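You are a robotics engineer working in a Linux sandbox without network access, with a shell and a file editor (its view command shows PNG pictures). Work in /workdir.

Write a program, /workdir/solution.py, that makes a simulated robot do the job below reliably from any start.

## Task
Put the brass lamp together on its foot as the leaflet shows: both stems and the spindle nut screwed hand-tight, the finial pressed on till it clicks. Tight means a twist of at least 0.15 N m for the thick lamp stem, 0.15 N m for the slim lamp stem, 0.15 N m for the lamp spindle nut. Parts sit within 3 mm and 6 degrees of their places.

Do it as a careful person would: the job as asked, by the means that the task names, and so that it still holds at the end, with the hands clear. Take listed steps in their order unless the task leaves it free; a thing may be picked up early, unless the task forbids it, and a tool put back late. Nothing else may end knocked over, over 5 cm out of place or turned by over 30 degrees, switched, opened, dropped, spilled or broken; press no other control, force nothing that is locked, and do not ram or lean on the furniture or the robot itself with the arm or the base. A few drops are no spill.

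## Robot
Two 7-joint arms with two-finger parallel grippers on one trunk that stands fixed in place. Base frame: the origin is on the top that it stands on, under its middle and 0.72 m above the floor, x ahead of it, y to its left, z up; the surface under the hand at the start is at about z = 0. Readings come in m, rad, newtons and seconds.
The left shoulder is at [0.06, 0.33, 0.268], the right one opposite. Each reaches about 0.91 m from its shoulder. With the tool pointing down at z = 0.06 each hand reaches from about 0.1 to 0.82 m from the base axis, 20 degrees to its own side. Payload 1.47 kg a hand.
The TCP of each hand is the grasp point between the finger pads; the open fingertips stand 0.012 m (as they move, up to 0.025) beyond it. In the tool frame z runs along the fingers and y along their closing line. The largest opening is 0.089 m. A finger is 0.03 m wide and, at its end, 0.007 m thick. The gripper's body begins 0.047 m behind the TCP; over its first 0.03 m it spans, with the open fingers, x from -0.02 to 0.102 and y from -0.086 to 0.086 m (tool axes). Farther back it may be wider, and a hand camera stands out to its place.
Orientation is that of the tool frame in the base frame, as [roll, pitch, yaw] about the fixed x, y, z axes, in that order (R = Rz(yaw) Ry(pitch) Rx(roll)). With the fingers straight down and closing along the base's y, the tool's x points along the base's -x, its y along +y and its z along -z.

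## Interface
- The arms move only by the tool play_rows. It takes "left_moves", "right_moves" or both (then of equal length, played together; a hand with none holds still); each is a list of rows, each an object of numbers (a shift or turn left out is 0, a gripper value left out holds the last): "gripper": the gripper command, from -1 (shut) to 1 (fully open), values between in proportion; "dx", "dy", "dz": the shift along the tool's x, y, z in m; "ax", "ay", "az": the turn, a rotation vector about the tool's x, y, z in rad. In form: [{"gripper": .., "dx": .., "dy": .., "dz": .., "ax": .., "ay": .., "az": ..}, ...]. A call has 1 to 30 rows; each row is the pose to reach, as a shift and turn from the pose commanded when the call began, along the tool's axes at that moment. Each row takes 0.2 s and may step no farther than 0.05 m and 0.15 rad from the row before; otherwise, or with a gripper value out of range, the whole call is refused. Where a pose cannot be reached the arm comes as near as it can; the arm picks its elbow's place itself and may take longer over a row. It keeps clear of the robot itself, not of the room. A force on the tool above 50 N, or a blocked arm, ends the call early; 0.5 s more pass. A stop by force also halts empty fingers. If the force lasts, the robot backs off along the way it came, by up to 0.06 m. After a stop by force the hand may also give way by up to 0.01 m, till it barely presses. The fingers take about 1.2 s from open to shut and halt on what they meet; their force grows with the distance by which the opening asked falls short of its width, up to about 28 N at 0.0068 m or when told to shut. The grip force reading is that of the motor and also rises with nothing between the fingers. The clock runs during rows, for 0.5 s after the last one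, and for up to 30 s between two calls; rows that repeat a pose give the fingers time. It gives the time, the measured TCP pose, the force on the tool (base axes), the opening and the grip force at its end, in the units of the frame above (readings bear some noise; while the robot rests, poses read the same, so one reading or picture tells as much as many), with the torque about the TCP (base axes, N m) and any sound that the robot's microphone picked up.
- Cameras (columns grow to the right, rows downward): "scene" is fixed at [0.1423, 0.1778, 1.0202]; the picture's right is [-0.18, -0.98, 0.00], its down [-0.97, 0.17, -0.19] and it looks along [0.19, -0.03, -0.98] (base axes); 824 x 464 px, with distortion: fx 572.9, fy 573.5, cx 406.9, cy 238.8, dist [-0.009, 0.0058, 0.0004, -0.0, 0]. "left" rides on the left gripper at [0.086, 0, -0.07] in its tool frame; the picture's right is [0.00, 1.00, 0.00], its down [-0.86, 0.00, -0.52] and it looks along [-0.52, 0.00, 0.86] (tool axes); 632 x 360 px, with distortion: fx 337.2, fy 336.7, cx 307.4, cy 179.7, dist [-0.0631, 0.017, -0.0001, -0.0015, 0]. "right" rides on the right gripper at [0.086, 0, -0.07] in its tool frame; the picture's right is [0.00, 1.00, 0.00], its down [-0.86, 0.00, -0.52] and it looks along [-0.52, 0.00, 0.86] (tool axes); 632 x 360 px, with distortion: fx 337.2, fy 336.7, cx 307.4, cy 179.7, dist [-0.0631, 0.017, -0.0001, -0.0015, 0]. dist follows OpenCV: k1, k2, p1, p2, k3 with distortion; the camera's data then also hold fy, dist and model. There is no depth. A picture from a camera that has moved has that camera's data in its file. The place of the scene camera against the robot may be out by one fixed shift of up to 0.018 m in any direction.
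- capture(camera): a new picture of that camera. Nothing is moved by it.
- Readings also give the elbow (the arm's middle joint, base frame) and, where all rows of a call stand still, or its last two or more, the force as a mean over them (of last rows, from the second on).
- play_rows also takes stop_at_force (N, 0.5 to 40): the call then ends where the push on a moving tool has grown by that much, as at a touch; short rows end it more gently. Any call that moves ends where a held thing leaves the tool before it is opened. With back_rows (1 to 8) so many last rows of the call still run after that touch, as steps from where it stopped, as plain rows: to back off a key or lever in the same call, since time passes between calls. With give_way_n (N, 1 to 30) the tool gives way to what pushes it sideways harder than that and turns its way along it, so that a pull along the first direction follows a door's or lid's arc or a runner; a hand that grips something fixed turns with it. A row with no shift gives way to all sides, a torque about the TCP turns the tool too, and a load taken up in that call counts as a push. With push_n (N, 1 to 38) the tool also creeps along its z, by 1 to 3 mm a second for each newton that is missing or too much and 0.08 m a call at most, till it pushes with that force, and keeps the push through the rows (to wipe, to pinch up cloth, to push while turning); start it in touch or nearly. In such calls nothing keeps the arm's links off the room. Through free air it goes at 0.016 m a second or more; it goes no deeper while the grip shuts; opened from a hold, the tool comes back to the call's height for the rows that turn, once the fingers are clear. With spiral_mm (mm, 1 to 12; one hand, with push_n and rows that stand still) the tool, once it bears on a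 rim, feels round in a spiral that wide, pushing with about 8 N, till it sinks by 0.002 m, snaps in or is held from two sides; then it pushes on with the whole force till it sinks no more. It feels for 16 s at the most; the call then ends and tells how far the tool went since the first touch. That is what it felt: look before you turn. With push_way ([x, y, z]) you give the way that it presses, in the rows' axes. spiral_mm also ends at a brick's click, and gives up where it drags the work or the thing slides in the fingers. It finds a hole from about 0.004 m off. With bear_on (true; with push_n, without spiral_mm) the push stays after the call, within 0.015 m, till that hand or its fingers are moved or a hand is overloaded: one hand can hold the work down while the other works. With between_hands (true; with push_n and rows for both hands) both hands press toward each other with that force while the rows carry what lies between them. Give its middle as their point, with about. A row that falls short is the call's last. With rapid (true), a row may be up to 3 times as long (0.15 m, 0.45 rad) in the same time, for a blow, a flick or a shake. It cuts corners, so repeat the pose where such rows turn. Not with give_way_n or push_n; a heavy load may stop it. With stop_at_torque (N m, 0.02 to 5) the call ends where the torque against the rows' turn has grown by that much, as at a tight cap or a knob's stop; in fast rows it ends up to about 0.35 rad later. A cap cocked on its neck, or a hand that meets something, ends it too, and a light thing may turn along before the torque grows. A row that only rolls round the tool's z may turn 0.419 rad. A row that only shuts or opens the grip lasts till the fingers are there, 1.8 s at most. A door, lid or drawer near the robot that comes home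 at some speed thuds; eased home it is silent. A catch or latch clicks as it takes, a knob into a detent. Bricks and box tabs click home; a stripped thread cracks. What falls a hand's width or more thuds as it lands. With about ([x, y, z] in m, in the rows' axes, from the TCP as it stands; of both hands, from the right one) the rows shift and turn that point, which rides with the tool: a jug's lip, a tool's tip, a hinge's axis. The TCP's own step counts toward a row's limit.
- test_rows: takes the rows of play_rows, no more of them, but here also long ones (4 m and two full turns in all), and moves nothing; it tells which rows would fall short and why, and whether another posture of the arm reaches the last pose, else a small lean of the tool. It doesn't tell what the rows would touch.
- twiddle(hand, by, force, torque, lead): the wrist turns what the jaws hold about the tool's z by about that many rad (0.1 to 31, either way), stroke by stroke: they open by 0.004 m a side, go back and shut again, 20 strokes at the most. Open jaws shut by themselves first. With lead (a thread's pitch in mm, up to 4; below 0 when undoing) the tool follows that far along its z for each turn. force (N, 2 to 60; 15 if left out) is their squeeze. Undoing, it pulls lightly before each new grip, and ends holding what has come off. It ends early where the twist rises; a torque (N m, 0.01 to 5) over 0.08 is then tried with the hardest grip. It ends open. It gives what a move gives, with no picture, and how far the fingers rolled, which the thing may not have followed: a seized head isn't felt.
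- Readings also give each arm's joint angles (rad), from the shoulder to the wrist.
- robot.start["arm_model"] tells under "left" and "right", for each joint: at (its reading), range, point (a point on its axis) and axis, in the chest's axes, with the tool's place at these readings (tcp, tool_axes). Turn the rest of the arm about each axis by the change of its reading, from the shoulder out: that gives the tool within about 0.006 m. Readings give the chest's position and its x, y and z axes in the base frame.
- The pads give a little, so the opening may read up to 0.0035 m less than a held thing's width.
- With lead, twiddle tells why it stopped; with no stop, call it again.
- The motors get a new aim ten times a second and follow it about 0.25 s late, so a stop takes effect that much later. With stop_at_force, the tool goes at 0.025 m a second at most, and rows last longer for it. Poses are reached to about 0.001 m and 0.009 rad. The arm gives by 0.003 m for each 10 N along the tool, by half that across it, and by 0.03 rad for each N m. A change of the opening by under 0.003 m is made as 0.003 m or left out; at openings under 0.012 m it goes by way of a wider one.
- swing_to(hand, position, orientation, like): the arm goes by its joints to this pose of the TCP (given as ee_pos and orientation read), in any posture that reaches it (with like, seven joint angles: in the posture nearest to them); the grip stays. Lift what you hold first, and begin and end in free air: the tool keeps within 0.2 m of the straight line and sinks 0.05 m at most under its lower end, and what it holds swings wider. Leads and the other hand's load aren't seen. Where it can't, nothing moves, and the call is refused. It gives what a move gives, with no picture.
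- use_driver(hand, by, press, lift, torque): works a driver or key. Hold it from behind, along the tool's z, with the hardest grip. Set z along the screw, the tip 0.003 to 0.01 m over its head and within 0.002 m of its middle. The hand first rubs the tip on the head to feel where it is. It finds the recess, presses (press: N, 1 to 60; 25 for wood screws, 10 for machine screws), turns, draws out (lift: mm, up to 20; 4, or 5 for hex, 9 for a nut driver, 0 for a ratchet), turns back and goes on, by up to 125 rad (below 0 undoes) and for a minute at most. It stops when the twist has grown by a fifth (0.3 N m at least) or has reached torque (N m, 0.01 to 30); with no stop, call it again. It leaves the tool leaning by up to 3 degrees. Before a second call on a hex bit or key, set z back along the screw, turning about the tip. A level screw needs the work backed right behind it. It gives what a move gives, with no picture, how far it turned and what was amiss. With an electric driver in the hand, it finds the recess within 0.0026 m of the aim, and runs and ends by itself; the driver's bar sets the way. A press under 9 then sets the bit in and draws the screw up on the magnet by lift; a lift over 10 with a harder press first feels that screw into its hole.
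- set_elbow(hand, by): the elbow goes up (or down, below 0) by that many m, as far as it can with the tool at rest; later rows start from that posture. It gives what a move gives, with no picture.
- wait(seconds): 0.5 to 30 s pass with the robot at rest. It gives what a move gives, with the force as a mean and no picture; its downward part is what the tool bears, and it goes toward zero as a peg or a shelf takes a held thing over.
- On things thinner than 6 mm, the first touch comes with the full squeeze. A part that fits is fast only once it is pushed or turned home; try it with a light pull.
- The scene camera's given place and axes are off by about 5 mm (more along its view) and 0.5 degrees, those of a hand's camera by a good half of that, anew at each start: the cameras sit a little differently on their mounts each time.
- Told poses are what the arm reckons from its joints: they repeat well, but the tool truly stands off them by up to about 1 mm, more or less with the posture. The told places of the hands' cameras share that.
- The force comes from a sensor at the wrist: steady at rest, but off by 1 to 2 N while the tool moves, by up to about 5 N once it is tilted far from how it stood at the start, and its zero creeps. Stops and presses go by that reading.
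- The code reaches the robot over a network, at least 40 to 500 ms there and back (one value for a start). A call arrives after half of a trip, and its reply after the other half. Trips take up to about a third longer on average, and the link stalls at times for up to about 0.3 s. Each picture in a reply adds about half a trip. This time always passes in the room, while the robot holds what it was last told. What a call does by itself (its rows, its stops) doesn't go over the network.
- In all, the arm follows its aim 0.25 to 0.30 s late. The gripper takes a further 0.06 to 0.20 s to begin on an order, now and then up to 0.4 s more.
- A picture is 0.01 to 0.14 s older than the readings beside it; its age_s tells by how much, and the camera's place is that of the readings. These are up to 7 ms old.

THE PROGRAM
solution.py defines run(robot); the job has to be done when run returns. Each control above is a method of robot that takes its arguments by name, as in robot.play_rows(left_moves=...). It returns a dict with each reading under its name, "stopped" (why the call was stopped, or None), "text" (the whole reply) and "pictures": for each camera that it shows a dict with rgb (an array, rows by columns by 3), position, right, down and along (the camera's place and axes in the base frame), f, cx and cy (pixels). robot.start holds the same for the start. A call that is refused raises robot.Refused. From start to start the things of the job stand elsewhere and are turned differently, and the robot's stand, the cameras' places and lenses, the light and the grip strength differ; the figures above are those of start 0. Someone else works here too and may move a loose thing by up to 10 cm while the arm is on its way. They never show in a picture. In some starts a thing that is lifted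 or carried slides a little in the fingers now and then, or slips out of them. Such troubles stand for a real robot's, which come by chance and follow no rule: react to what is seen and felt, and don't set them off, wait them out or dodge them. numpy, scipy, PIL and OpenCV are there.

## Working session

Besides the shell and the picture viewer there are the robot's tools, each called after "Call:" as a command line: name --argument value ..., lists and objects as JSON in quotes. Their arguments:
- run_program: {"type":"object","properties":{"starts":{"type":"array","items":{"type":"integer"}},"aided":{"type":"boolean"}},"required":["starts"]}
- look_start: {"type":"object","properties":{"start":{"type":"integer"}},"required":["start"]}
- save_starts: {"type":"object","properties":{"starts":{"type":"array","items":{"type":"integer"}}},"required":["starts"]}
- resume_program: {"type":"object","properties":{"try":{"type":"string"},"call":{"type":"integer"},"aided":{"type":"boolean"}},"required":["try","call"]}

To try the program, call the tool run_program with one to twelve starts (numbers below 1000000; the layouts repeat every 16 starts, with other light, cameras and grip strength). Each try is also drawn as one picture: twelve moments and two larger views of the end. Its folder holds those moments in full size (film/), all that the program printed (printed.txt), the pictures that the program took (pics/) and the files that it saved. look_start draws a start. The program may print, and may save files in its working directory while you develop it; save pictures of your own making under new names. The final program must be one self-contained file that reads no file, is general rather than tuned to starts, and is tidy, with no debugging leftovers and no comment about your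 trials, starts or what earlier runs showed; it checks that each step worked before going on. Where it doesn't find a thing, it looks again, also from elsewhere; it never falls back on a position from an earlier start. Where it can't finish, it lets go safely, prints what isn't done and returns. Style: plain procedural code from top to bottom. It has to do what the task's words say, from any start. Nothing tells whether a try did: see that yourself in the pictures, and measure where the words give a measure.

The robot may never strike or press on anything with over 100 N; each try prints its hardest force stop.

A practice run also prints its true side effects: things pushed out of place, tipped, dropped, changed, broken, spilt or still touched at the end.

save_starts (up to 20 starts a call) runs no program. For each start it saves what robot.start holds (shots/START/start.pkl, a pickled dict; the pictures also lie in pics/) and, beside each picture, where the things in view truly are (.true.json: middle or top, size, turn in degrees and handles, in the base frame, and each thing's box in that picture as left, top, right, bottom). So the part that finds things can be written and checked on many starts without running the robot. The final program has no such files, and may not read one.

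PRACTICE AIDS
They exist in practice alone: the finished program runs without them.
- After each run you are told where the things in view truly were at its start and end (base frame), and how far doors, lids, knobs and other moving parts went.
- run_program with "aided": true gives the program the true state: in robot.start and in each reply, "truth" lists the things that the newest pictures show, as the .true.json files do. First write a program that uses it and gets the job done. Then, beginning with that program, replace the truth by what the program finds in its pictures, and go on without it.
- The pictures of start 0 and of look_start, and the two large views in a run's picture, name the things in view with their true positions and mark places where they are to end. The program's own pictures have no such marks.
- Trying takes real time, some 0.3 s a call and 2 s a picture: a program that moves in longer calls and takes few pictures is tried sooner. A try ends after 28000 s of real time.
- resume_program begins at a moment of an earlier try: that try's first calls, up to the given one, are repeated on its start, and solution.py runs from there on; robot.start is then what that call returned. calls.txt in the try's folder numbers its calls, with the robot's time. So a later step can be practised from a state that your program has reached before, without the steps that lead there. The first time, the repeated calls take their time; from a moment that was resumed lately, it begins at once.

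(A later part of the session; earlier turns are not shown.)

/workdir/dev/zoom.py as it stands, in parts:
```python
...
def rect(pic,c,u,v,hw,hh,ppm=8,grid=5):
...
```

Call:
run_program --starts '[0]'

```text
start 0: the program ran to its end; ended at 61 s after 56 calls; force stops 0; side effects: none; picture: runs/004_start0/film.png
truly, at the start (base frame, m): lamp drip dish middle [0.405, 0.303, 0.016], turned -167.0 degrees; round lamp bead middle [0.209, 0.319, 0.019], turned -56.0 degrees; flat lamp collar middle [0.307, 0.335, 0.014], turned -90.0 degrees; spouted oil bowl middle [0.449, 0.091, 0.018], turned 143.0 degrees; thick lamp stem middle [0.305, 0.008, 0.025], turned 76.0 degrees; slim lamp stem middle [0.171, 0.146, 0.019], turned 81.0 degrees; lamp spindle nut middle [0.15, 0.228, 0.012], turned 136.0 degrees; pointed lamp finial middle [0.546, 0.328, 0.01], turned 56.0 degrees; mug middle [0.314, 0.532, 0.124], turned -114.0 degrees; mug middle [0.383, 0.525, 0.124], turned -128.0 degrees; tea cup middle [0.473, 0.531, 0.116], turned -97.0 degrees; paper napkin middle [0.325, 0.649, 0.092], its own corners [[0.257, 0.716, 0.117], [0.254, 0.581, 0.114], [0.404, 0.581, 0.088], [0.404, 0.717, 0.088]], 100% lying open; serving tray middle [0.45, 0.6, 0.1], turned -90.0 degrees; paper napkin middle [0.326, 0.649, 0.089], its own corners [[0.256, 0.716, 0.113], [0.254, 0.581, 0.111], [0.404, 0.581, 0.086], [0.404, 0.717, 0.086]], 100% lying open; paper napkin middle [0.325, 0.649, 0.088], its own corners [[0.256, 0.717, 0.112], [0.254, 0.581, 0.109], [0.404, 0.582, 0.085], [0.404, 0.718, 0.085]], 97% lying open; tea cup middle [0.547, 0.523, 0.116], turned -92.0 degrees
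truly, at the end (base frame, m): lamp drip dish middle [0.405, 0.303, 0.016], turned -167.0 degrees; round lamp bead middle [0.209, 0.319, 0.019], turned -56.0 degrees; flat lamp collar middle [0.307, 0.335, 0.014], turned -90.0 degrees; thick lamp stem middle [0.305, 0.008, 0.025], turned 76.0 degrees; slim lamp stem middle [0.171, 0.146, 0.019], turned 81.0 degrees; lamp spindle nut middle [0.15, 0.228, 0.012], turned 136.0 degrees; pointed lamp finial middle [0.546, 0.328, 0.01], turned 56.0 degrees; mug middle [0.383, 0.525, 0.124], turned -128.0 degrees; mug middle [0.314, 0.532, 0.124], turned -114.0 degrees; tea cup middle [0.473, 0.531, 0.116], turned -97.0 degrees; lamp foot middle [0.302, 0.175, 0.034], turned -90.0 degrees; blue polishing board middle [0.342, 0.175, 0.005], turned -90.0 degrees; tea cup middle [0.547, 0.523, 0.116], turned -92.0 degrees; serving tray middle [0.45, 0.6, 0.1], turned -90.0 degrees; low stool middle [0.472, 0.605, 0.04], turned -97.0 degrees; paper napkin middle [0.325, 0.649, 0.092], its own corners [[0.257, 0.716, 0.117], [0.254, 0.581, 0.114], [0.404, 0.581, 0.088], [0.404, 0.717, 0.088]], 100% lying open
 0.0992 0.15  ] 0 err [ 0.2  0.2 -0.1] [0.0016 0.     0.0006] 32.6 [-0.1, 0.2, 0.0] [-0.04, -0.01, 0.0] 0.0219 0.2
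[0.2992 0.0992 0.15  ] 0 err [ 0.2  0.1 -0.1] [0.0016 0.     0.0006] 33.9 [0.0, 0.2, 0.0] [-0.02, -0.01, 0.0] 0.008 0.1
[0.2992 0.0992 0.15  ] 0 err [ 0.2  0.2 -0.1] [0.0016 0.     0.0006] 35.2 [0.1, 0.2, 0.1] [-0.04, 0.0, 0.0] 0.0 22.5
[0.2992 0.0992 0.15  ] 0 err [ 0.2  0.2 -0.1] [0.0016 0.     0.0006] 37.2 [0.0, 0.1, 0.0] [-0.01, 0.01, 0.0] 0.0884 0.1
{'stopped': None, 'text': 'right hand would fall short: row 2, 3 (row 2: the arm is stretched; short by 0.271 m and 0.0 rad; another posture of the arm reaches the last pose)', 'right hand would fall short': 'row 2, 3 (row 2: the arm is stretched; short by 0.271 m and 0.0 rad; another posture of the arm reaches the last pose)', 'pictures': {}}
left move [0.35 0.35 0.2 ] err [-0.2  0.   0.1] [ 0.0036 -0.     -0.0036] None pics [] q [-0.719, -0.728, 0.579, 2.648, 0.405, 1.166, 2.707]
right move [0.35   0.238  0.2671] err [-0.2  0.  -0.4] [ 0.0005  0.0009 -0.0019] None pics [] q [-0.276, 1.19, 1.573, 1.99, -1.424, 0.49, -2.89]
left move [0.35 0.35 0.2 ] err [ 0.5 -0.5 -0.3] [-0.0006  0.     -0.0016] None pics [] q [-0.719, -0.726, 0.579, 2.646, 0.407, 1.166, 2.707]
left move [0.35 0.35 0.2 ] err [-0.4 -0.5 -0.1] [-0.0006  0.     -0.0016] None pics [] q [-0.719, -0.73, 0.578, 2.648, 0.407, 1.168, 2.705]
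left move [0.35 0.35 0.2 ] err [-0.2  0.6  0.4] [-0.002   0.0016  0.0052] None pics [] q [-0.368, -0.63, 0.271, 2.66, 0.178, 1.101, 1.346]
left move [0.35 0.35 0.2 ] err [ 0.4 -0.3  0.4] [ 0.007  -0.0006 -0.0018] None pics [] q [-0.367, -0.632, 0.278, 2.662, 0.175, 1.098, 1.349]
left move [0.35 0.35 0.2 ] err [0.3 0.  0.1] [-0.002   0.0016 -0.0018] None pics [] q [-0.367, -0.628, 0.271, 2.66, 0.178, 1.101, 1.342]
left move [0.35 0.35 0.2 ] err [ 0.   0.  -0.2] [-0.002   0.0016 -0.0018] None pics [] q [-0.367, -0.628, 0.271, 2.662, 0.178, 1.1, 1.342]
left move [0.35 0.35 0.2 ] err [0. 0. 0.] [-0.003  -0.0066  0.0062] None pics [] q [-0.367, -0.637, 0.269, 2.669, 0.183, 1.094, 1.346]
left move [0.35 0.35 0.2 ] err [ 0.1  0.  -0.1] [-0.002   0.0016 -0.0018] None pics [] q [-0.367, -0.628, 0.271, 2.662, 0.178, 1.1, 1.342]
left move [0.35 0.35 0.2 ] err [-0.5  0.   0.3] [ 0.0056  0.002  -0.002 ] None pics [] q [-0.026, -0.609, -0.035, 2.665, -0.028, 1.087, -0.044]
left move [0.35 0.35 0.2 ] err [-0.4  0.2  0.4] [0.0056 0.002  0.002 ] None pics [] q [-0.028, -0.609, -0.035, 2.665, -0.028, 1.087, -0.042]
```

```bash
cd /workdir; head -34 runs/004_start0/printed.txt; python3 -c "
import cv2,numpy as np,pickle,sys
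sys.path.insert(0,'dev')
from zoom import *
o=pickle.load(open('runs/004_start0/fing.pkl','rb'))
ims=[rect(p,[0.35,0.35,0.2],[1,0,0],[0,0,-1],100,80,ppm=3,grid=10) for r,p,l in o]
ims.append(cv2.resize(o[2][2]['rgb'][:,90:540,::-1],(600,480)))
cv2.imwrite('pics/z.png',np.vstack([np.hstack(ims[:3]),np.hstack(ims[3:])]))
"
```

```text
[0.3  0.1  0.15] 0 err [-0.5  0.6  0.1] [-0.0006 -0.001   0.0006] 1.9 [-0.2, 0.0, -0.6] [-0.02, -0.01, 0.01] 0.0887 0.0
[0.3  0.1  0.15] 0 err [-0.3  0.3  0.1] [0.0016 0.     0.0006] 2.7 [0.1, -0.1, -0.3] [0.01, 0.01, 0.0] 0.0887 0.0
[0.3  0.1  0.15] 0 err [-0.3  0.3  0.1] [0.0016 0.     0.0006] 3.6 [0.1, 0.1, -0.3] [-0.01, 0.01, 0.0] 0.0887 0.0
[0.3  0.1  0.15] 0 err [-0.3  0.3  0.1] [0.0016 0.     0.0006] 4.4 [0.1, 0.0, -0.2] [0.0, 0.02, 0.0] 0.0887 0.0
[0.3  0.1  0.15] 10 err [-0.3  0.3  0.1] [0.0016 0.     0.0006] 7.3 [0.1, 0.1, -0.2] [-0.02, 0.02, 0.0] 0.0887 0.1
[0.3003 0.1    0.15  ] 0 err [ 0.7 -0.1  0.2] [0.0016 0.     0.0006] 8.2 [0.2, 0.0, 0.2] [-0.01, 0.03, 0.01] 0.0887 0.1
[0.3006 0.1    0.15  ] 0 err [ 0.2 -0.1  0.2] [0.0016 0.     0.0006] 9.0 [0.0, 0.2, 0.1] [-0.03, 0.01, 0.0] 0.0887 0.0
[0.3009 0.1    0.15  ] 0 err [-0.1 -0.1  0.2] [0.0016 0.     0.0006] 9.9 [0.1, 0.2, 0.0] [-0.02, 0.01, 0.01] 0.0887 0.0
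[0.3012 0.1    0.15  ] 0 err [ 0.2 -0.1  0. ] [0.0016 0.     0.0006] 10.8 [-0.1, 0.1, 0.3] [-0.02, -0.01, 0.0] 0.0887 0.1
[0.3022 0.1    0.15  ] 0 err [ 0.1 -0.1  0. ] [0.0016 0.     0.0016] 11.8 [0.0, 0.1, 0.2] [-0.02, 0.0, 0.01] 0.0887 0.0
[0.3032 0.1    0.15  ] 0 err [-0.5 -0.2 -0.1] [0.0016 0.     0.0006] 12.6 [-0.1, 0.1, 0.1] [-0.01, -0.02, 0.0] 0.0887 0.2
[0.3027 0.1    0.15  ] 0 err [-0.  -0.2 -0.1] [0.0016 0.     0.0006] 13.5 [0.0, 0.1, 0.0] [-0.02, 0.0, 0.0] 0.0887 0.1
[0.3022 0.1    0.15  ] 0 err [ 0.5 -0.2 -0.1] [0.0016 0.     0.0006] 14.4 [0.0, 0.1, 0.2] [-0.03, -0.01, 0.0] 0.0887 0.0
[0.3012 0.1    0.15  ] 0 err [0.4 0.  0.1] [0.0016 0.     0.0006] 15.2 [0.0, 0.1, 0.3] [-0.02, 0.0, 0.0] 0.0887 0.0
[0.2992 0.1    0.15  ] 0 err [0.3 0.3 0.1] [ 0.0016 -0.001   0.0006] 16.1 [0.1, 0.1, 0.0] [-0.01, 0.01, 0.0] 0.0887 0.0
[0.2992 0.1003 0.15  ] 0 err [0.5 0.  0.1] [0.0016 0.     0.0006] 17.0 [0.1, 0.2, 0.0] [-0.03, 0.02, 0.0] 0.0887 0.1
[0.2992 0.1006 0.15  ] 0 err [ 0.5 -0.3  0.1] [0.0016 0.     0.0006] 17.9 [0.0, -0.1, -0.1] [0.01, 0.0, 0.0] 0.0887 0.1
[0.2992 0.1009 0.15  ] 0 err [0.5 0.4 0.2] [0.0016 0.     0.0006] 18.7 [-0.1, 0.2, 0.1] [-0.02, -0.02, 0.0] 0.0887 0.0
[0.2992 0.1012 0.15  ] 0 err [0.5 0.1 0.2] [0.0016 0.     0.0006] 19.6 [-0.1, 0.2, 0.1] [-0.01, -0.02, 0.0] 0.0887 0.0
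[0.2992 0.1022 0.15  ] 0 err [-0.4  0.2  0.1] [0.0016 0.     0.0006] 20.5 [-0.2, 0.0, 0.1] [0.01, -0.03, 0.0] 0.0887 0.0
[0.2992 0.1032 0.15  ] 0 err [-0.2  0.2 -0.2] [0.0016 0.     0.0006] 21.3 [0.1, -0.4, 0.1] [0.07, 0.02, 0.01] 0.0887 0.1
[0.2992 0.1027 0.15  ] 0 err [-0.1  0.7 -0.1] [0.0016 0.     0.0006] 22.2 [0.1, -0.4, 0.0] [0.07, 0.02, 0.01] 0.0887 0.1
[0.2992 0.1022 0.15  ] 0 err [-0.3  0.1 -0.1] [0.0016 0.     0.0006] 23.1 [-0.2, -0.1, 0.0] [0.01, -0.04, 0.0] 0.0887 0.0
[0.2992 0.1012 0.15  ] 0 err [0.6 0.1 0. ] [0.0016 0.     0.0006] 23.9 [0.0, 0.0, 0.1] [0.0, 0.0, 0.0] 0.0887 0.0
[0.2992 0.0992 0.15  ] 0 err [ 0.2  0.1 -0.2] [0.0016 0.     0.0006] 24.8 [0.0, 0.0, -0.1] [0.0, 0.01, 0.0] 0.0887 0.1
[0.2992 0.0992 0.1   ] 3 err [ 0.1 -0.2  0.2] [0.0016 0.     0.0006] 26.6 [0.0, -0.3, 0.1] [0.04, 0.0, 0.01] 0.0887 0.1
[0.2992 0.0992 0.15  ] 3 err [0.2 0.2 0. ] [0.0016 0.     0.0006] 28.2 [-0.1, 0.1, 0.1] [-0.02, -0.02, 0.0] 0.0887 0.1
[0.2992 0.0992 0.15  ] 0 err [ 0.2  0.2 -0.1] [0.0016 0.     0.0006] 29.7 [0.1, 0.2, 0.0] [-0.02, 0.0, 0.0] 0.0668 0.0
[0.2992 0.0992 0.15  ] 0 err [ 0.2  0.2 -0.1] [0.0016 0.     0.0006] 31.2 [-0.1, 0.2, 0.1] [-0.02, -0.02, 0.0] 0.044 0.1
[0.2992 0.0992 0.15  ] 0 err [ 0.2  0.2 -0.1] [0.0016 0.     0.0006] 32.6 [-0.1, 0.2, 0.0] [-0.04, -0.01, 0.0] 0.0219 0.2
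[0.2992 0.0992 0.15  ] 0 err [ 0.2  0.1 -0.1] [0.0016 0.     0.0006] 33.9 [0.0, 0.2, 0.0] [-0.02, -0.01, 0.0] 0.008 0.1
[0.2992 0.0992 0.15  ] 0 err [ 0.2  0.2 -0.1] [0.0016 0.     0.0006] 35.2 [0.1, 0.2, 0.1] [-0.04, 0.0, 0.0] 0.0 22.5
[0.2992 0.0992 0.15  ] 0 err [ 0.2  0.2 -0.1] [0.0016 0.     0.0006] 37.2 [0.0, 0.1, 0.0] [-0.01, 0.01, 0.0] 0.0884 0.1
{'stopped': None, 'text': 'right hand would fall short: row 2, 3 (row 2: the arm is stretched; short by 0.271 m and 0.0 rad; another posture of the arm reaches the last pose)', 'right hand would fall short': 'row 2, 3 (row 2: the arm is stretched; short by 0.271 m and 0.0 rad; another posture of the arm reaches the last pose)', 'pictures': {}}
```

View /workdir/pics/z.png

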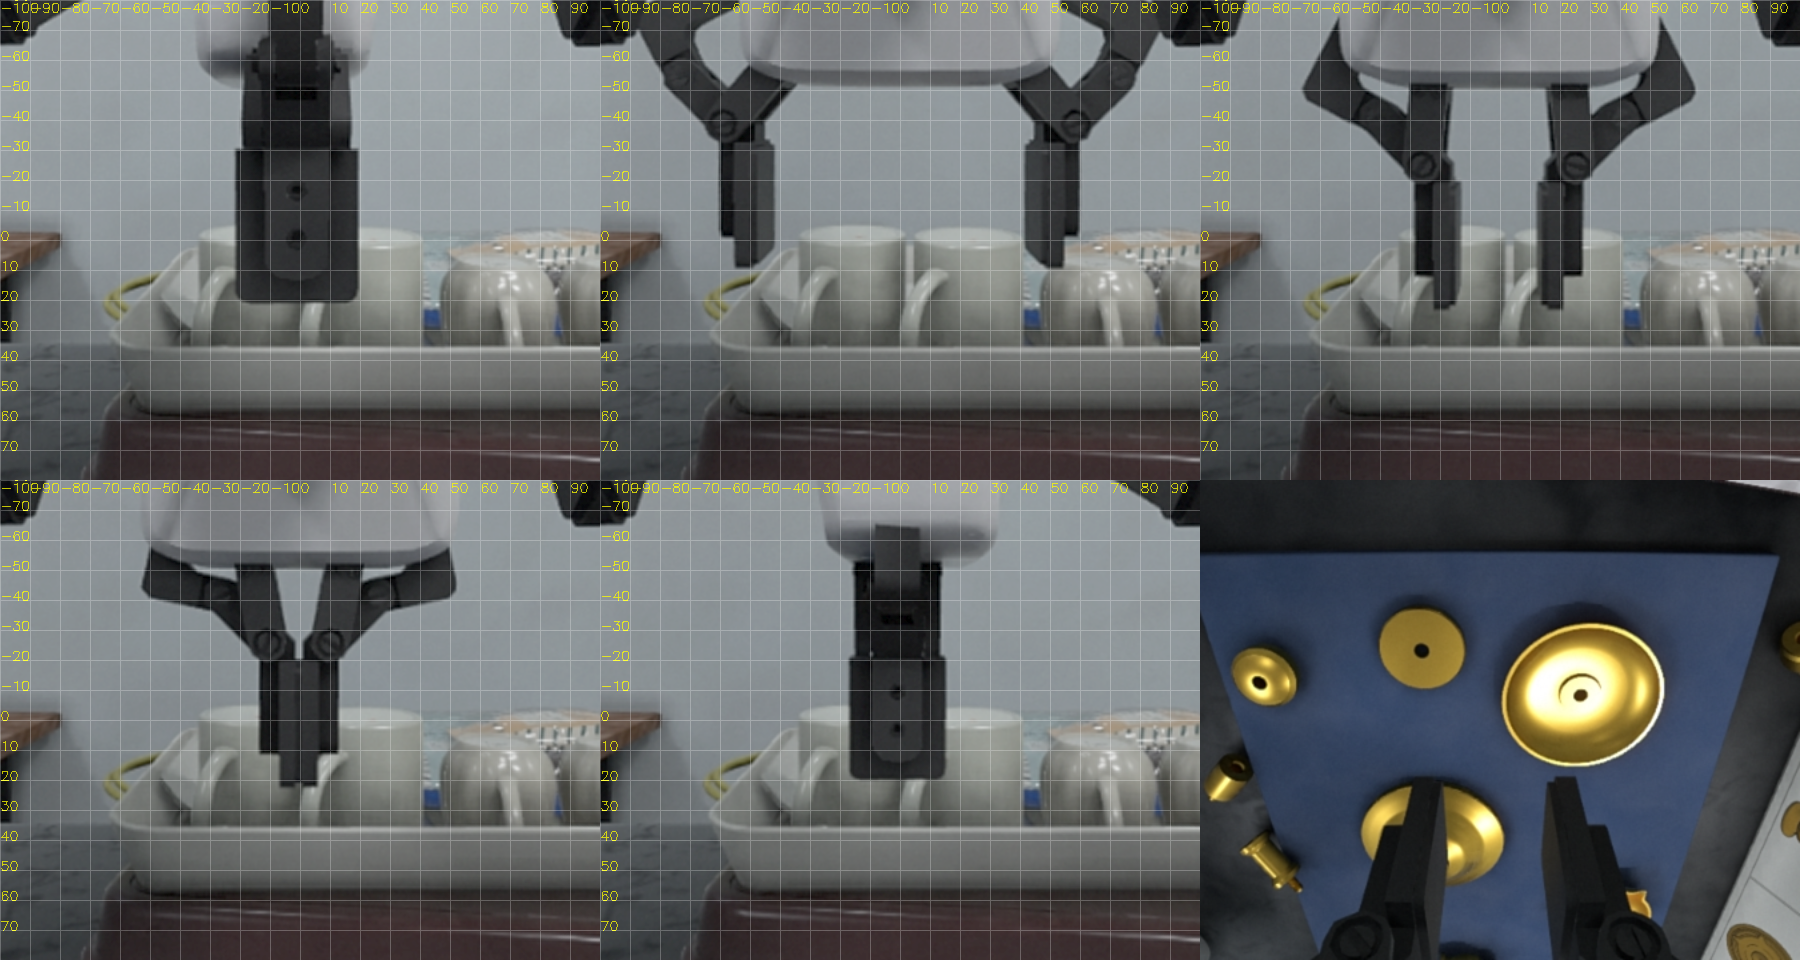

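```bash
cd /workdir; cat > dev/lib1.py <<'EOF'
import numpy as np, cv2, pickle
from scipy.spatial.transform import Rotation as Rot
S = {}; AIM={}
DOWN = np.diag([-1.,1,-1])
def rz(a): return Rot.from_rotvec([0,0,a]).as_matrix()
def ry(a): return Rot.from_rotvec([0,a,0]).as_matrix()
def rx(a): return Rot.from_rotvec([a,0,0]).as_matrix()
def down(deg): return rz(np.radians(deg))@DOWN
def begin(robot):
    S['robot']=robot; S['last']=robot.start; S['shots']=[]
    for h in ('left','right'): AIM[h]=pose(h)
def pose(h):
    r = S['last']
    return np.array(r[h+'_ee_pos']), Rot.from_euler('xyz', r[h+'_orientation']).as_matrix()
STD=('ee_pos','orientation','contact_force','wrist_torque','gripper_width','grasp_force','joint angles','elbow','time_s','chest','joints allow')
def show(h,tag=''):
    r=S['last']
    extra=[l for l in r['text'].split('\n') if not any(k in l.split(':')[0] for k in STD)]
    print(f"{r['time_s']:6.1f} {h[0]} {tag:10s}",r[h+'_ee_pos'],r[h+'_orientation'],'F',r[h+'_contact_force'],'T',r[h+'_wrist_torque'],'w',r[h+'_gripper_width'],r[h+'_grasp_force'],'q',np.round(r[h+'_joint angles'],1).tolist(),*extra)
def row(p0,R0,p,R,g=None):
    d = R0.T@(p-p0); a = Rot.from_matrix(R0.T@R).as_rotvec()
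    o = dict(dx=d[0],dy=d[1],dz=d[2],ax=a[0],ay=a[1],az=a[2])
    if g is not None: o['gripper']=g
    return {k:float(v) for k,v in o.items()}
def play(h,rows,tag='',**kw):
    r=S['last']=S['robot'].play_rows(**{h+'_moves':rows},**kw)
    AIM[h]=pose(h); show(h,tag)
    return r
def move(h,p,R=None,w=None,step=0.04,turn=0.13,hold=0,tag='move',**kw):
    p=np.array(p,float)
    if R is None: R=AIM[h][1]
    g=None if w is None else float(np.clip(w/0.0445-1,-1,1))
    while True:
        p0,R0=AIM[h]
        rv=Rot.from_matrix(R0.T@R).as_rotvec()
        n=max(1,int(np.ceil(max(np.linalg.norm(p-p0)/step,np.linalg.norm(rv)/turn))))
        m=min(n,30-hold)
        P=[(p0+(p-p0)*i/n,R0@Rot.from_rotvec(rv*i/n).as_matrix()) for i in range(1,m+1)]
        rows=[row(p0,R0,*x,g) for x in P]
        rows+=[rows[-1]]*hold
        r=play(h,rows,tag,**kw)
        p1,R1=pose(h)
        if r['stopped'] or 'out of reach' in r['text'] or 'push_n' in kw: break
        AIM[h]=P[-1]
        if m==n: break
    return r
def shift(h,d,**kw): return move(h,AIM[h][0]+d,**kw)
def grip(h,w): return move(h,AIM[h][0],w=w,tag='grip')
def touch(h,d,f=3,step=0.002): return shift(h,d,step=step,stop_at_force=f,tag='touch')
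def wait(h,s=0.5):
    S['last']=S['robot'].wait(seconds=s); show(h,'wait'); return S['last']
def look_pose(target,dist,yaw,elev):
    R=rz(np.radians(yaw))@ry(-np.radians(59-elev))@DOWN
    along=R@np.array([-0.517,0,0.856])
    cam=np.array(target)-dist*along
    return cam-R@np.array([0.086,0,-0.07]),R
def shot(c):
    r=S['robot'].capture(camera=c)
    S['shots'].append((c,r['pictures'][c],S['last'],r.get('truth')))
    pickle.dump(S['shots'],open('shots.pkl','wb'))
    return r
def truth(name,c='scene'):
    for t in shot(c).get('truth',[]):
        if name in t['name']:
            print('   truth',t['name'],t['centre'],t['yaw'],t['tilt'],t['foot_top_z'])
            return t
    print('   truth: not seen',name)
EOF
cat dev/lib1.py > solution.py; cat >> solution.py <<'EOF'
def run(robot):
    begin(robot)
    h='left'
    move('right',[0.33,-0.05,0.25],down(0))
    move(h,[0.4,0.2,0.15],down(90))
    move(h,[0.41,0.2,0.05],down(90))
    for w in [0.089,0.075,0.06,0.045,0.03,0.015,0.0]:
        grip(h,w)
        touch(h,[0,0,-0.035],2,0.001); wait(h)
        move(h,[0.41,0.2,0.04])
    move(h,[0.41,0.2,0.15])
    # dish
    move(h,[0.405,0.303,0.10],down(90))
    t=truth('dish','left'); c=np.array(t['centre'])
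    move(h,[c[0],c[1],0.06])
    t=truth('dish','left'); c=np.array(t['centre'])
    for w in [0,0.03,0.036,0.045]:
        move(h,[c[0],c[1],0.048]); grip(h,w)
        touch(h,[0,0,-0.03],2,0.001); wait(h)
    move(h,[c[0],c[1],0.048]); grip(h,0.031)
    touch(h,[0,0,-0.03],2,0.001)
    shift(h,[0,0,0.0006]); grip(h,0); shot('left')
    shift(h,[0,0,0.08],step=0.01); wait(h)
    truth('dish','left')
    p,R=look_pose([c[0],c[1],0.09],0.22,45,10)
    move('right',[0.25,0.05,0.25],down(30))
    move('right',p,R); shot('right')
EOF
```

```text
(no output)
```

Call:
run_program --starts '[0]' --aided true

```text
start 0: the program ran to its end; ended at 89 s after 64 calls; force stops 0; side effects: none; picture: runs/005_start0/film.png
truly, at the start (base frame, m): lamp drip dish middle [0.405, 0.303, 0.016], turned -167.0 degrees; round lamp bead middle [0.209, 0.319, 0.019], turned -56.0 degrees; flat lamp collar middle [0.307, 0.335, 0.014], turned -90.0 degrees; spouted oil bowl middle [0.449, 0.091, 0.018], turned 143.0 degrees; thick lamp stem middle [0.305, 0.008, 0.025], turned 76.0 degrees; slim lamp stem middle [0.171, 0.146, 0.019], turned 81.0 degrees; lamp spindle nut middle [0.15, 0.228, 0.012], turned 136.0 degrees; pointed lamp finial middle [0.546, 0.328, 0.01], turned 56.0 degrees; mug middle [0.314, 0.532, 0.124], turned -114.0 degrees; mug middle [0.383, 0.525, 0.124], turned -128.0 degrees; tea cup middle [0.473, 0.531, 0.116], turned -97.0 degrees; paper napkin middle [0.325, 0.649, 0.092], its own corners [[0.257, 0.716, 0.117], [0.254, 0.581, 0.114], [0.404, 0.581, 0.088], [0.404, 0.717, 0.088]], 100% lying open; serving tray middle [0.45, 0.6, 0.1], turned -90.0 degrees; paper napkin middle [0.326, 0.649, 0.089], its own corners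 [[0.256, 0.716, 0.113], [0.254, 0.581, 0.111], [0.404, 0.581, 0.086], [0.404, 0.717, 0.086]], 100% lying open; paper napkin middle [0.325, 0.649, 0.088], its own corners [[0.256, 0.717, 0.112], [0.254, 0.581, 0.109], [0.404, 0.582, 0.085], [0.404, 0.718, 0.085]], 97% lying open; tea cup middle [0.547, 0.523, 0.116], turned -92.0 degrees
truly, at the end (base frame, m): lamp drip dish middle [0.443, 0.304, 0.016], turned -166.0 degrees; round lamp bead middle [0.209, 0.319, 0.019], turned -56.0 degrees; flat lamp collar middle [0.307, 0.335, 0.014], turned -90.0 degrees; spouted oil bowl middle [0.449, 0.091, 0.018], turned 143.0 degrees; thick lamp stem middle [0.305, 0.008, 0.025], turned 76.0 degrees; slim lamp stem middle [0.171, 0.146, 0.019], turned 81.0 degrees; pointed lamp finial middle [0.546, 0.328, 0.01], turned 56.0 degrees; blue polishing board middle [0.342, 0.175, 0.005], turned -90.0 degrees; lamp foot middle [0.302, 0.175, 0.034], turned -90.0 degrees; mug middle [0.383, 0.525, 0.124], turned -128.0 degrees; mug middle [0.314, 0.532, 0.124], turned -114.0 degrees; tea cup middle [0.473, 0.531, 0.116], turned -97.0 degrees; tea cup middle [0.547, 0.523, 0.116], turned -92.0 degrees; teaspoon middle [0.38, -0.16, 0.007], turned 93.0 degrees; saucer middle [0.275, -0.155, 0.009], turned -90.0 degrees; teaspoon middle [0.42, -0.16, 0.007], turned 86.0 degrees
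-0.09, -2.197] F [0.0, 0.1, 0.5] T [-0.01, -0.01, 0.01] w 0.0449 0.1 q [-1.7, -2.0, 1.2, 2.6, 1.5, 2.2, 3.1] left_mean force: [-0.01, 0.13, 0.53] right_mean force: [-0.02, 0.14, 0.03]
  75.5 l move       [0.3824, 0.3157, 0.0835] [3.131, -0.103, -2.206] F [0.0, 0.2, 0.6] T [-0.04, -0.02, 0.01] w 0.0449 0.1 q [-1.7, -2.0, 1.2, 2.5, 1.6, 2.2, 3.1] left hand out of reach, approached as far as the arm can: row 1 (row 1: joint 2, 7 at its end (1 is at the shoulder); short by 0.019 m and 0.017 rad)
  76.8 l grip       [0.3823, 0.3157, 0.0835] [3.131, -0.103, -2.206] F [0.0, 0.3, 0.6] T [-0.05, -0.02, 0.01] w 0.0308 0.1 q [-1.7, -2.0, 1.2, 2.5, 1.6, 2.2, 3.1] left_mean force: [-0.05, 0.35, 0.6] right_mean force: [-0.04, 0.14, 0.02]
  80.6 l touch      [0.3822, 0.3177, 0.0694] [3.133, -0.103, -2.215] F [0.2, 0.1, 0.4] T [-0.02, 0.02, 0.01] w 0.0308 0.1 q [-1.7, -2.0, 1.3, 2.6, 1.6, 2.2, 3.1] left hand out of reach, approached as far as the arm can: row 16 (row 16: joint 2, 7 at its end (1 is at the shoulder); short by 0.003 m and 0.017 rad)
  81.5 l move       [0.3822, 0.3179, 0.0695] [3.133, -0.103, -2.215] F [0.0, 0.2, 0.2] T [-0.04, -0.03, 0.01] w 0.0308 0.1 q [-1.6, -2.0, 1.3, 2.6, 1.6, 2.2, 3.1]
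  83.0 l grip       [0.3823, 0.3177, 0.0694] [3.131, -0.103, -2.215] F [0.0, 0.1, 0.3] T [-0.02, -0.02, 0.01] w 0.0 22.4 q [-1.6, -2.0, 1.3, 2.6, 1.6, 2.2, 3.1] left_mean force: [0.02, 0.11, 0.35] right_mean force: [-0.02, 0.14, 0.02]
  85.6 l move       [0.3822, 0.3184, 0.1506] [3.133, -0.103, -2.215] F [0.3, 0.3, 0.3] T [-0.06, 0.02, 0.01] w 0.0 22.2 q [-1.7, -1.7, 1.1, 2.5, 1.3, 2.0, 3.0]
  86.8 l wait       [0.3821, 0.3184, 0.1502] [3.131, -0.103, -2.215] F [0.3, 0.3, 0.3] T [-0.06, 0.02, 0.01] w 0.0 22.7 q [-1.7, -1.7, 1.1, 2.5, 1.3, 2.0, 3.0] left_mean force: [0.27, 0.39, 0.33] right_mean force: [-0.03, 0.12, 0.03]
   truth lamp drip dish [0.443, 0.304, 0.016] -166.0 0 [0.009, 0.023]
  88.0 r move       [0.3128, -0.0287, 0.25] [3.14, 0.002, -3.034] F [0.1, 0.0, 0.1] T [0.0, 0.02, 0.0] w 0.0887 0.1 q [0.8, -0.3, 0.1, 2.3, 0.0, 1.2, -2.4] right hand out of reach, approached as far as the arm can: row 2 (row 2: the arm would meet the other arm; short by 0.025 m and 0.105 rad)
  88.8 r move       [0.313, -0.029, 0.2499] [3.14, 0.0, -3.034] F [0.1, -0.2, 0.0] T [0.03, 0.03, 0.0] w 0.0887 0.0 q [0.8, -0.3, 0.1, 2.3, 0.0, 1.2, -2.4] right hand out of reach, approached as far as the arm can: row 1 (row 1: the arm would meet the other arm; short by 0.031 m and 0.122 rad)
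```

```bash
cd /workdir; d=$(ls -d runs/* | tail -1); grep -v " move \| touch " $d/printed.txt | cut -c1-200; tail -3 $d/printed.txt
```

```text
   5.7 l grip       [0.3794, 0.2943, 0.2179] [3.138, -0.002, -2.082] F [0.0, -0.2, 0.2] T [0.02, 0.0, 0.0] w 0.0887 0.0 q [-2.0, -2.0, 0.7, 2.4, 1.3, 2.5, 3.1] left_mean force: [-0.02, -0.25, 0.17] ri
   9.1 l wait       [0.3782, 0.2955, 0.2124] [3.138, -0.002, -2.082] F [-0.3, -0.2, 0.2] T [0.04, -0.05, 0.0] w 0.0887 0.1 q [-2.0, -2.0, 0.7, 2.4, 1.3, 2.5, 3.1] left_mean force: [-0.31, -0.26, 0.23]
  11.2 l grip       [0.3786, 0.2956, 0.2103] [-3.141, -0.011, -2.091] F [-0.2, -0.2, 0.4] T [0.02, -0.03, 0.0] w 0.0748 0.1 q [-2.0, -2.0, 0.7, 2.4, 1.3, 2.5, 3.1] left_mean force: [-0.3, -0.15, 0.41]
  14.8 l wait       [0.3774, 0.2967, 0.2043] [-3.141, -0.011, -2.091] F [-0.1, 0.0, 0.3] T [0.0, -0.02, 0.0] w 0.0748 0.1 q [-1.9, -2.0, 0.7, 2.4, 1.3, 2.5, 3.1] left_mean force: [-0.15, 0.06, 0.38] r
  16.9 l grip       [0.3775, 0.2965, 0.202] [3.133, -0.014, -2.1] F [-0.4, 0.1, 0.3] T [-0.02, -0.07, 0.01] w 0.06 0.0 q [-1.9, -2.0, 0.8, 2.4, 1.3, 2.5, 3.1] left_mean force: [-0.39, 0.16, 0.32] righ
  20.5 l wait       [0.3762, 0.2982, 0.1959] [3.137, -0.023, -2.099] F [-0.1, -0.1, 0.1] T [0.02, -0.02, 0.01] w 0.06 0.1 q [-1.9, -2.0, 0.8, 2.4, 1.3, 2.4, 3.1] left_mean force: [-0.07, 0.01, 0.13] r
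  22.6 l grip       [0.3765, 0.2983, 0.1945] [3.136, -0.023, -2.109] F [-0.3, 0.0, 0.3] T [-0.01, -0.05, 0.01] w 0.0449 0.1 q [-1.9, -2.0, 0.8, 2.4, 1.3, 2.4, 3.1] left_mean force: [-0.17, 0.03, 0.29]
  26.4 l wait       [0.3758, 0.3001, 0.1868] [3.14, -0.031, -2.117] F [-0.1, -0.3, 0.6] T [0.05, -0.03, 0.01] w 0.0449 0.1 q [-1.9, -2.0, 0.8, 2.4, 1.3, 2.4, 3.1] left_mean force: [-0.11, -0.29, 0.5] 
  28.6 l grip       [0.3761, 0.2999, 0.1849] [3.131, -0.033, -2.117] F [-0.1, -0.1, 0.5] T [0.01, -0.02, 0.01] w 0.0299 0.1 q [-1.9, -2.0, 0.8, 2.4, 1.3, 2.4, 3.1] left_mean force: [-0.03, -0.02, 0.41
  32.3 l wait       [0.3752, 0.3013, 0.1774] [3.131, -0.035, -2.126] F [-0.1, -0.2, 0.5] T [0.03, -0.02, 0.01] w 0.0299 0.2 q [-1.8, -2.0, 0.9, 2.4, 1.3, 2.4, 3.1] left_mean force: [-0.06, -0.12, 0.57
  34.5 l grip       [0.375, 0.3005, 0.1753] [3.135, -0.044, -2.126] F [-0.1, -0.1, 0.5] T [0.0, -0.03, 0.01] w 0.0148 0.2 q [-1.8, -2.0, 0.9, 2.4, 1.3, 2.4, 3.1] left_mean force: [-0.13, 0.0, 0.51] ri
  38.5 l wait       [0.3749, 0.3027, 0.1666] [3.134, -0.044, -2.135] F [0.1, -0.4, 0.4] T [0.05, 0.0, 0.0] w 0.0148 0.0 q [-1.8, -2.0, 0.9, 2.5, 1.3, 2.4, 3.1] left_mean force: [0.1, -0.2, 0.61] right
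  40.7 l grip       [0.3744, 0.3019, 0.1656] [3.128, -0.047, -2.135] F [-0.2, -0.1, 0.5] T [0.02, -0.03, 0.01] w 0.0 23.0 q [-1.8, -2.0, 0.9, 2.5, 1.3, 2.4, 3.1] left_mean force: [-0.11, -0.07, 0.56] 
  44.7 l wait       [0.374, 0.3038, 0.1572] [3.131, -0.056, -2.143] F [0.2, -0.1, 0.5] T [0.01, 0.02, 0.01] w 0.0 22.4 q [-1.8, -2.0, 0.9, 2.5, 1.3, 2.4, 3.1] left_mean force: [0.23, -0.12, 0.52] righ
   truth lamp drip dish [0.405, 0.303, 0.016] -167.0 0 [0.009, 0.023]
   truth lamp drip dish [0.405, 0.303, 0.016] -167.0 0 [0.009, 0.023]
  50.2 l grip       [0.3771, 0.3046, 0.1478] [3.135, -0.062, -2.152] F [0.2, 0.1, 0.5] T [-0.02, 0.01, 0.01] w 0.0 23.7 q [-1.8, -2.0, 1.0, 2.5, 1.4, 2.3, 3.1] left_mean force: [0.15, 0.05, 0.38] righ
  54.4 l wait       [0.3765, 0.306, 0.1376] [3.129, -0.073, -2.161] F [0.0, -0.2, 0.6] T [0.02, -0.01, 0.0] w 0.0 23.0 q [-1.8, -2.0, 1.0, 2.5, 1.4, 2.3, 3.1] left_mean force: [0.01, -0.25, 0.56] righ
  56.7 l grip       [0.3778, 0.3079, 0.1333] [3.129, -0.075, -2.169] F [0.0, -0.1, 0.4] T [0.01, -0.02, 0.01] w 0.0299 0.0 q [-1.8, -2.0, 1.0, 2.5, 1.4, 2.3, 3.1] left_mean force: [-0.03, -0.03, 0.36]
  61.2 l wait       [0.3774, 0.3102, 0.1225] [3.129, -0.073, -2.169] F [-0.1, 0.0, 0.5] T [0.01, -0.03, 0.01] w 0.0299 0.1 q [-1.7, -2.0, 1.1, 2.5, 1.4, 2.3, 3.1] left_mean force: [-0.06, -0.02, 0.57]
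  63.1 l grip       [0.3782, 0.3102, 0.1183] [3.133, -0.082, -2.178] F [-0.1, 0.0, 0.5] T [0.0, -0.03, 0.01] w 0.036 0.1 q [-1.7, -2.0, 1.1, 2.5, 1.5, 2.3, 3.1] left_mean force: [-0.12, 0.05, 0.58] ri
  67.7 l wait       [0.3779, 0.3127, 0.1061] [3.133, -0.082, -2.187] F [0.1, 0.1, 0.4] T [-0.01, 0.0, 0.0] w 0.036 0.0 q [-1.7, -2.0, 1.1, 2.5, 1.5, 2.3, 3.1] left_mean force: [0.04, 0.08, 0.47] right
  69.8 l grip       [0.3794, 0.3132, 0.1018] [3.136, -0.091, -2.189] F [0.2, 0.2, 0.6] T [-0.04, 0.01, 0.01] w 0.0449 0.0 q [-1.7, -2.0, 1.2, 2.5, 1.5, 2.3, 3.1] left_mean force: [0.2, 0.23, 0.62] rig
  74.7 l wait       [0.3787, 0.3152, 0.0893] [3.137, -0.09, -2.197] F [0.0, 0.1, 0.5] T [-0.01, -0.01, 0.01] w 0.0449 0.1 q [-1.7, -2.0, 1.2, 2.6, 1.5, 2.2, 3.1] left_mean force: [-0.01, 0.13, 0.53] r
  76.8 l grip       [0.3823, 0.3157, 0.0835] [3.131, -0.103, -2.206] F [0.0, 0.3, 0.6] T [-0.05, -0.02, 0.01] w 0.0308 0.1 q [-1.7, -2.0, 1.2, 2.5, 1.6, 2.2, 3.1] left_mean force: [-0.05, 0.35, 0.6] r
  83.0 l grip       [0.3823, 0.3177, 0.0694] [3.131, -0.103, -2.215] F [0.0, 0.1, 0.3] T [-0.02, -0.02, 0.01] w 0.0 22.4 q [-1.6, -2.0, 1.3, 2.6, 1.6, 2.2, 3.1] left_mean force: [0.02, 0.11, 0.35] rig
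  86.8 l wait       [0.3821, 0.3184, 0.1502] [3.131, -0.103, -2.215] F [0.3, 0.3, 0.3] T [-0.06, 0.02, 0.01] w 0.0 22.7 q [-1.7, -1.7, 1.1, 2.5, 1.3, 2.0, 3.0] left_mean force: [0.27, 0.39, 0.33] righ
   truth lamp drip dish [0.443, 0.304, 0.016] -166.0 0 [0.009, 0.023]
   truth lamp drip dish [0.443, 0.304, 0.016] -166.0 0 [0.009, 0.023]
  88.0 r move       [0.3128, -0.0287, 0.25] [3.14, 0.002, -3.034] F [0.1, 0.0, 0.1] T [0.0, 0.02, 0.0] w 0.0887 0.1 q [0.8, -0.3, 0.1, 2.3, 0.0, 1.2, -2.4] right hand out of reach, approached as far as the arm can: row 2 (row 2: the arm would meet the other arm; short by 0.025 m and 0.105 rad)
  88.8 r move       [0.313, -0.029, 0.2499] [3.14, 0.0, -3.034] F [0.1, -0.2, 0.0] T [0.03, 0.03, 0.0] w 0.0887 0.0 q [0.8, -0.3, 0.1, 2.3, 0.0, 1.2, -2.4] right hand out of reach, approached as far as the arm can: row 1 (row 1: the arm would meet the other arm; short by 0.031 m and 0.122 rad)
```

```bash
cd /workdir; cat > dev/kin.py <<'EOF'
def turn_about(axis, angle):
    return Rot.from_rotvec(np.multiply.outer(angle, axis).reshape(-1,3)).as_matrix()
def arm_frames(hand, q):
    """Joint points, joint axes and tool pose for postures q (n x 7)."""
    m = S['model'][hand]
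    q = np.atleast_2d(q)
    R = np.tile(np.eye(3), (len(q), 1, 1)); t = np.tile(S['chest'], (len(q), 1))
    points, axes = [], []
    for j in range(7):
        p, a = np.array(m['point'][j]), np.array(m['axis'][j]); a=a/np.linalg.norm(a)
        points.append(R @ p + t); axes.append(R @ a)
        R = R @ turn_about(a, q[:, j] - m['at'][j])
        t = points[-1] - R @ p
    return np.stack(points, 1), np.stack(axes, 1), R @ np.array(m['tcp']) + t, R @ np.array(m['tool_axes']).T
def solve_arm(hand, p, R, q3=0.0):
    p = np.atleast_2d(p); R = R.reshape(-1,3,3); n=len(p)
    m = S['model'][hand]; lo, hi = np.array(m['range']).T
    s = m['axis'][0][2]
    w = p - 0.25*R[:,:,2] - (S['chest']+m['point'][0])
    q = np.tile([0,0.2,0,1.9,0,1.3,0.], (n,1)); q[:,0]=s*np.arctan2(w[:,1],w[:,0]); q[:,2]=q3
    _,ax,_,R0 = arm_frames(hand,q)
    y=np.einsum('nij,ni->nj',R0,R[:,:,1])
    q[:,6]=np.arctan2(-y[:,0],y[:,1])*np.sign(np.einsum('ni,ni->n',ax[:,6],R0[:,:,2]))
    for it in range(60):
        P,A,t,Rt = arm_frames(hand,q)
        e=np.hstack([p-t,0.3*Rot.from_matrix(R@Rt.transpose(0,2,1)).as_rotvec()])
        J=np.concatenate([np.cross(A,t[:,None]-P),0.3*A],2); J[:,2]=0
        d=np.einsum('nij,nj->ni',J,np.linalg.solve(J.transpose(0,2,1)@J+2e-4*np.eye(6),e[...,None])[...,0])
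        q+=d/np.maximum(1,np.abs(d).max(1,keepdims=True)/0.3)
        q[:,6]=(q[:,6]+np.pi)%(2*np.pi)-np.pi
        q[:,:6]=np.clip(q[:,:6],lo[:6],hi[:6])
    return q,np.linalg.norm(e,axis=1)
def swing(h,p,R,q3=0.):
    q,e=solve_arm(h,np.array(p,float),R,q3)
    print('   ik',np.round(q[0],2),np.round(e,4))
    S['last']=S['robot'].swing_to(hand=h,position=[float(x) for x in p],orientation=Rot.from_matrix(R).as_euler('xyz').tolist(),like=q[0].tolist())
    AIM[h]=pose(h); show(h,'swing')
EOF
sed -i "s/S\['robot'\]=robot; S\['last'\]=robot.start; S\['shots'\]=\[\]/S['robot']=robot; S['last']=robot.start; S['shots']=[]; S['model']=robot.start.get('arm_model') or MODEL0; S['chest']=np.array([0,0,0.268])/" dev/lib1.py
sed -i "s/'time_s','chest','joints allow')/'time_s','chest','joints allow','mean force')/" dev/lib1.py
python3 -c "
import pickle
print('MODEL0=',pickle.load(open('shots/0/start.pkl','rb'))['arm_model'])" >> dev/kin.py
cat dev/lib1.py dev/kin.py > solution.py; cat >> solution.py <<'EOF'
def run(robot):
    begin(robot)
    h='left'
    swing('right',[0.3,-0.2,0.3],down(200))
    swing(h,[0.41,0.2,0.2],down(180))
    move(h,[0.41,0.2,0.05],down(180))
    for w in [0.089,0.075,0.06,0.045,0.03,0.015,0.0]:
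        grip(h,w)
        touch(h,[0,0,-0.035],2,0.001); wait(h)
        move(h,[0.41,0.2,0.04])
    move(h,[0.41,0.2,0.15])
    # dish
    move(h,[0.405,0.303,0.10],down(180))
    t=truth('dish','left'); c=np.array(t['centre'])
    move(h,[c[0],c[1],0.06])
    t=truth('dish','left'); c=np.array(t['centre'])
    for w in [0,0.03,0.036,0.045]:
        move(h,[c[0],c[1],0.048]); grip(h,w)
        touch(h,[0,0,-0.03],2,0.001); wait(h)
    move(h,[c[0],c[1],0.048]); grip(h,0.031)
    touch(h,[0,0,-0.03],2,0.001)
    shift(h,[0,0,0.0006]); grip(h,0); shot('left')
    shift(h,[0,0,0.08],step=0.01); wait(h)
    truth('dish','left')
    p,R=look_pose([c[0],c[1],0.1],0.3,90,10)
    swing('right',p,R); shot('right')
EOF
```

```text
(no output)
```

Call:
run_program --starts '[0]' --aided true

```text
start 0: the program ran to its end; ended at 98 s after 63 calls; force stops 0; side effects: none; picture: runs/006_start0/film.png
truly, at the start (base frame, m): lamp drip dish middle [0.405, 0.303, 0.016], turned -167.0 degrees; round lamp bead middle [0.209, 0.319, 0.019], turned -56.0 degrees; flat lamp collar middle [0.307, 0.335, 0.014], turned -90.0 degrees; spouted oil bowl middle [0.449, 0.091, 0.018], turned 143.0 degrees; thick lamp stem middle [0.305, 0.008, 0.025], turned 76.0 degrees; slim lamp stem middle [0.171, 0.146, 0.019], turned 81.0 degrees; lamp spindle nut middle [0.15, 0.228, 0.012], turned 136.0 degrees; pointed lamp finial middle [0.546, 0.328, 0.01], turned 56.0 degrees; mug middle [0.314, 0.532, 0.124], turned -114.0 degrees; mug middle [0.383, 0.525, 0.124], turned -128.0 degrees; tea cup middle [0.473, 0.531, 0.116], turned -97.0 degrees; paper napkin middle [0.325, 0.649, 0.092], its own corners [[0.257, 0.716, 0.117], [0.254, 0.581, 0.114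], [0.404, 0.581, 0.088], [0.404, 0.717, 0.088]], 100% lying open; serving tray middle [0.45, 0.6, 0.1], turned -90.0 degrees; paper napkin middle [0.326, 0.649, 0.089], its own corners [[0.256, 0.716, 0.113], [0.254, 0.581, 0.111], [0.404, 0.581, 0.086], [0.404, 0.717, 0.086]], 100% lying open; paper napkin middle [0.325, 0.649, 0.088], its own corners [[0.256, 0.717, 0.112], [0.254, 0.581, 0.109], [0.404, 0.582, 0.085], [0.404, 0.718, 0.085]], 97% lying open; tea cup middle [0.547, 0.523, 0.116], turned -92.0 degrees
truly, at the end (base frame, m): lamp drip dish middle [0.405, 0.3, 0.016], turned -167.0 degrees; round lamp bead middle [0.209, 0.319, 0.019], turned -56.0 degrees; flat lamp collar middle [0.307, 0.335, 0.014], turned -90.0 degrees; spouted oil bowl middle [0.449, 0.091, 0.018], turned 143.0 degrees; thick lamp stem middle [0.305, 0.008, 0.025], turned 76.0 degrees; slim lamp stem middle [0.171, 0.147, 0.019], turned 78.0 degrees; lamp spindle nut middle [0.15, 0.228, 0.012], turned 136.0 degrees; pointed lamp finial middle [0.546, 0.328, 0.01], turned 56.0 degrees; blue polishing board middle [0.342, 0.175, 0.005], turned -90.0 degrees; lamp foot middle [0.302, 0.175, 0.034], turned -90.0 degrees; mug middle [0.383, 0.525, 0.124], turned -128.0 degrees; tea cup middle [0.473, 0.531, 0.116], turned -97.0 degrees; mug middle [0.314, 0.532, 0.124], turned -114.0 degrees; tea cup middle [0.547, 0.523, 0.116], turned -92.0 degrees; lamp leaflet middle [0.665, 0.175, 0.133], turned -90.0 degrees; sugar bowl lid middle [0.55, -0.125, 0.076], turned -90.0 degrees
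 0.8] T [0.01, 0.0, 0.01] w 0.036 0.0 q [0.2, 0.0, -0.1, 2.7, 0.0, 0.4, 0.1]
  77.4 l move       [0.4044, 0.3032, 0.0483] [3.138, -0.005, 0.0] F [0.3, -0.1, 0.6] T [0.01, 0.05, 0.0] w 0.036 0.0 q [0.2, -0.0, -0.1, 2.7, -0.0, 0.5, 0.1]
  78.7 l grip       [0.4044, 0.3032, 0.0481] [3.138, -0.005, 0.0] F [0.4, 0.0, 0.5] T [0.0, 0.05, 0.01] w 0.0449 0.0 q [0.2, -0.0, -0.1, 2.7, -0.0, 0.5, 0.1]
  82.2 l touch      [0.4047, 0.3026, 0.0359] [3.14, -0.005, 0.0] F [0.0, 0.0, 1.0] T [0.01, 0.0, 0.01] w 0.0449 0.0 q [0.2, 0.0, -0.1, 2.7, 0.0, 0.4, 0.1] stopped in row 15 (left hand): the force on the tool changed by as much as was asked; the commanded pose now lies on the row's line, as far along as the tool got
  83.3 l wait       [0.4047, 0.3026, 0.0359] [3.138, -0.005, 0.0] F [0.0, -0.1, 0.8] T [0.02, 0.0, 0.01] w 0.0449 0.2 q [0.2, 0.0, -0.1, 2.7, 0.0, 0.4, 0.1]
  84.2 l move       [0.4048, 0.3036, 0.0486] [3.138, -0.005, 0.0] F [0.1, 0.4, 0.3] T [-0.07, -0.01, 0.01] w 0.0449 0.0 q [0.2, -0.0, -0.1, 2.7, -0.0, 0.5, 0.1]
  85.5 l grip       [0.4048, 0.3036, 0.0479] [3.14, 0.003, 0.0] F [0.2, 0.2, 0.1] T [-0.03, 0.03, 0.01] w 0.0308 0.1 q [0.2, -0.0, -0.1, 2.7, -0.0, 0.5, 0.1]
  88.9 l touch      [0.405, 0.303, 0.0366] [3.14, 0.003, 0.0] F [-0.1, 0.0, 0.9] T [0.01, 0.01, 0.01] w 0.0308 0.0 q [0.2, 0.0, -0.1, 2.7, 0.0, 0.4, 0.1] stopped in row 14 (left hand): the force on the tool changed by as much as was asked; the commanded pose now lies on the row's line, as far along as the tool got
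  89.7 l move       [0.405, 0.303, 0.0366] [3.14, 0.003, 0.0] F [-0.1, -0.1, 0.9] T [0.01, 0.0, 0.01] w 0.0308 0.1 q [0.2, 0.0, -0.1, 2.7, 0.0, 0.4, 0.1]
  91.3 l grip       [0.4056, 0.3033, 0.039] [3.14, 0.003, 0.0] F [-0.3, 0.0, 1.3] T [-0.02, -0.01, 0.01] w 0.0 21.8 q [0.2, 0.0, -0.1, 2.7, 0.0, 0.5, 0.1] stopped in row 1 (left hand): the held thing left the tool; the commanded pose is now the measured one
  93.8 l move       [0.4056, 0.3034, 0.1189] [3.14, 0.003, 0.0] F [0.2, 0.1, 0.4] T [-0.03, 0.02, 0.0] w 0.0 22.6 q [0.2, -0.2, -0.1, 2.6, -0.0, 0.7, 0.1]
  94.9 l wait       [0.4057, 0.3034, 0.1189] [3.14, 0.003, 0.0] F [0.1, 0.0, 0.4] T [0.0, 0.0, 0.01] w 0.0 22.5 q [0.2, -0.2, -0.1, 2.6, -0.0, 0.7, 0.1]
   truth lamp drip dish [0.405, 0.3, 0.016] -167.0 0 [0.009, 0.023]
   ik [0.79 0.17 0.   2.21 1.44 0.56 1.15] [0.]
  97.6 r swing      [0.4048, 0.1167, 0.1706] [-3.14, 0.857, -1.571] F [-0.2, 0.1, 0.2] T [-0.03, -0.01, -0.03] w 0.0887 0.1 q [0.7, 0.2, 0.1, 2.2, 1.4, 0.5, 1.1]
```

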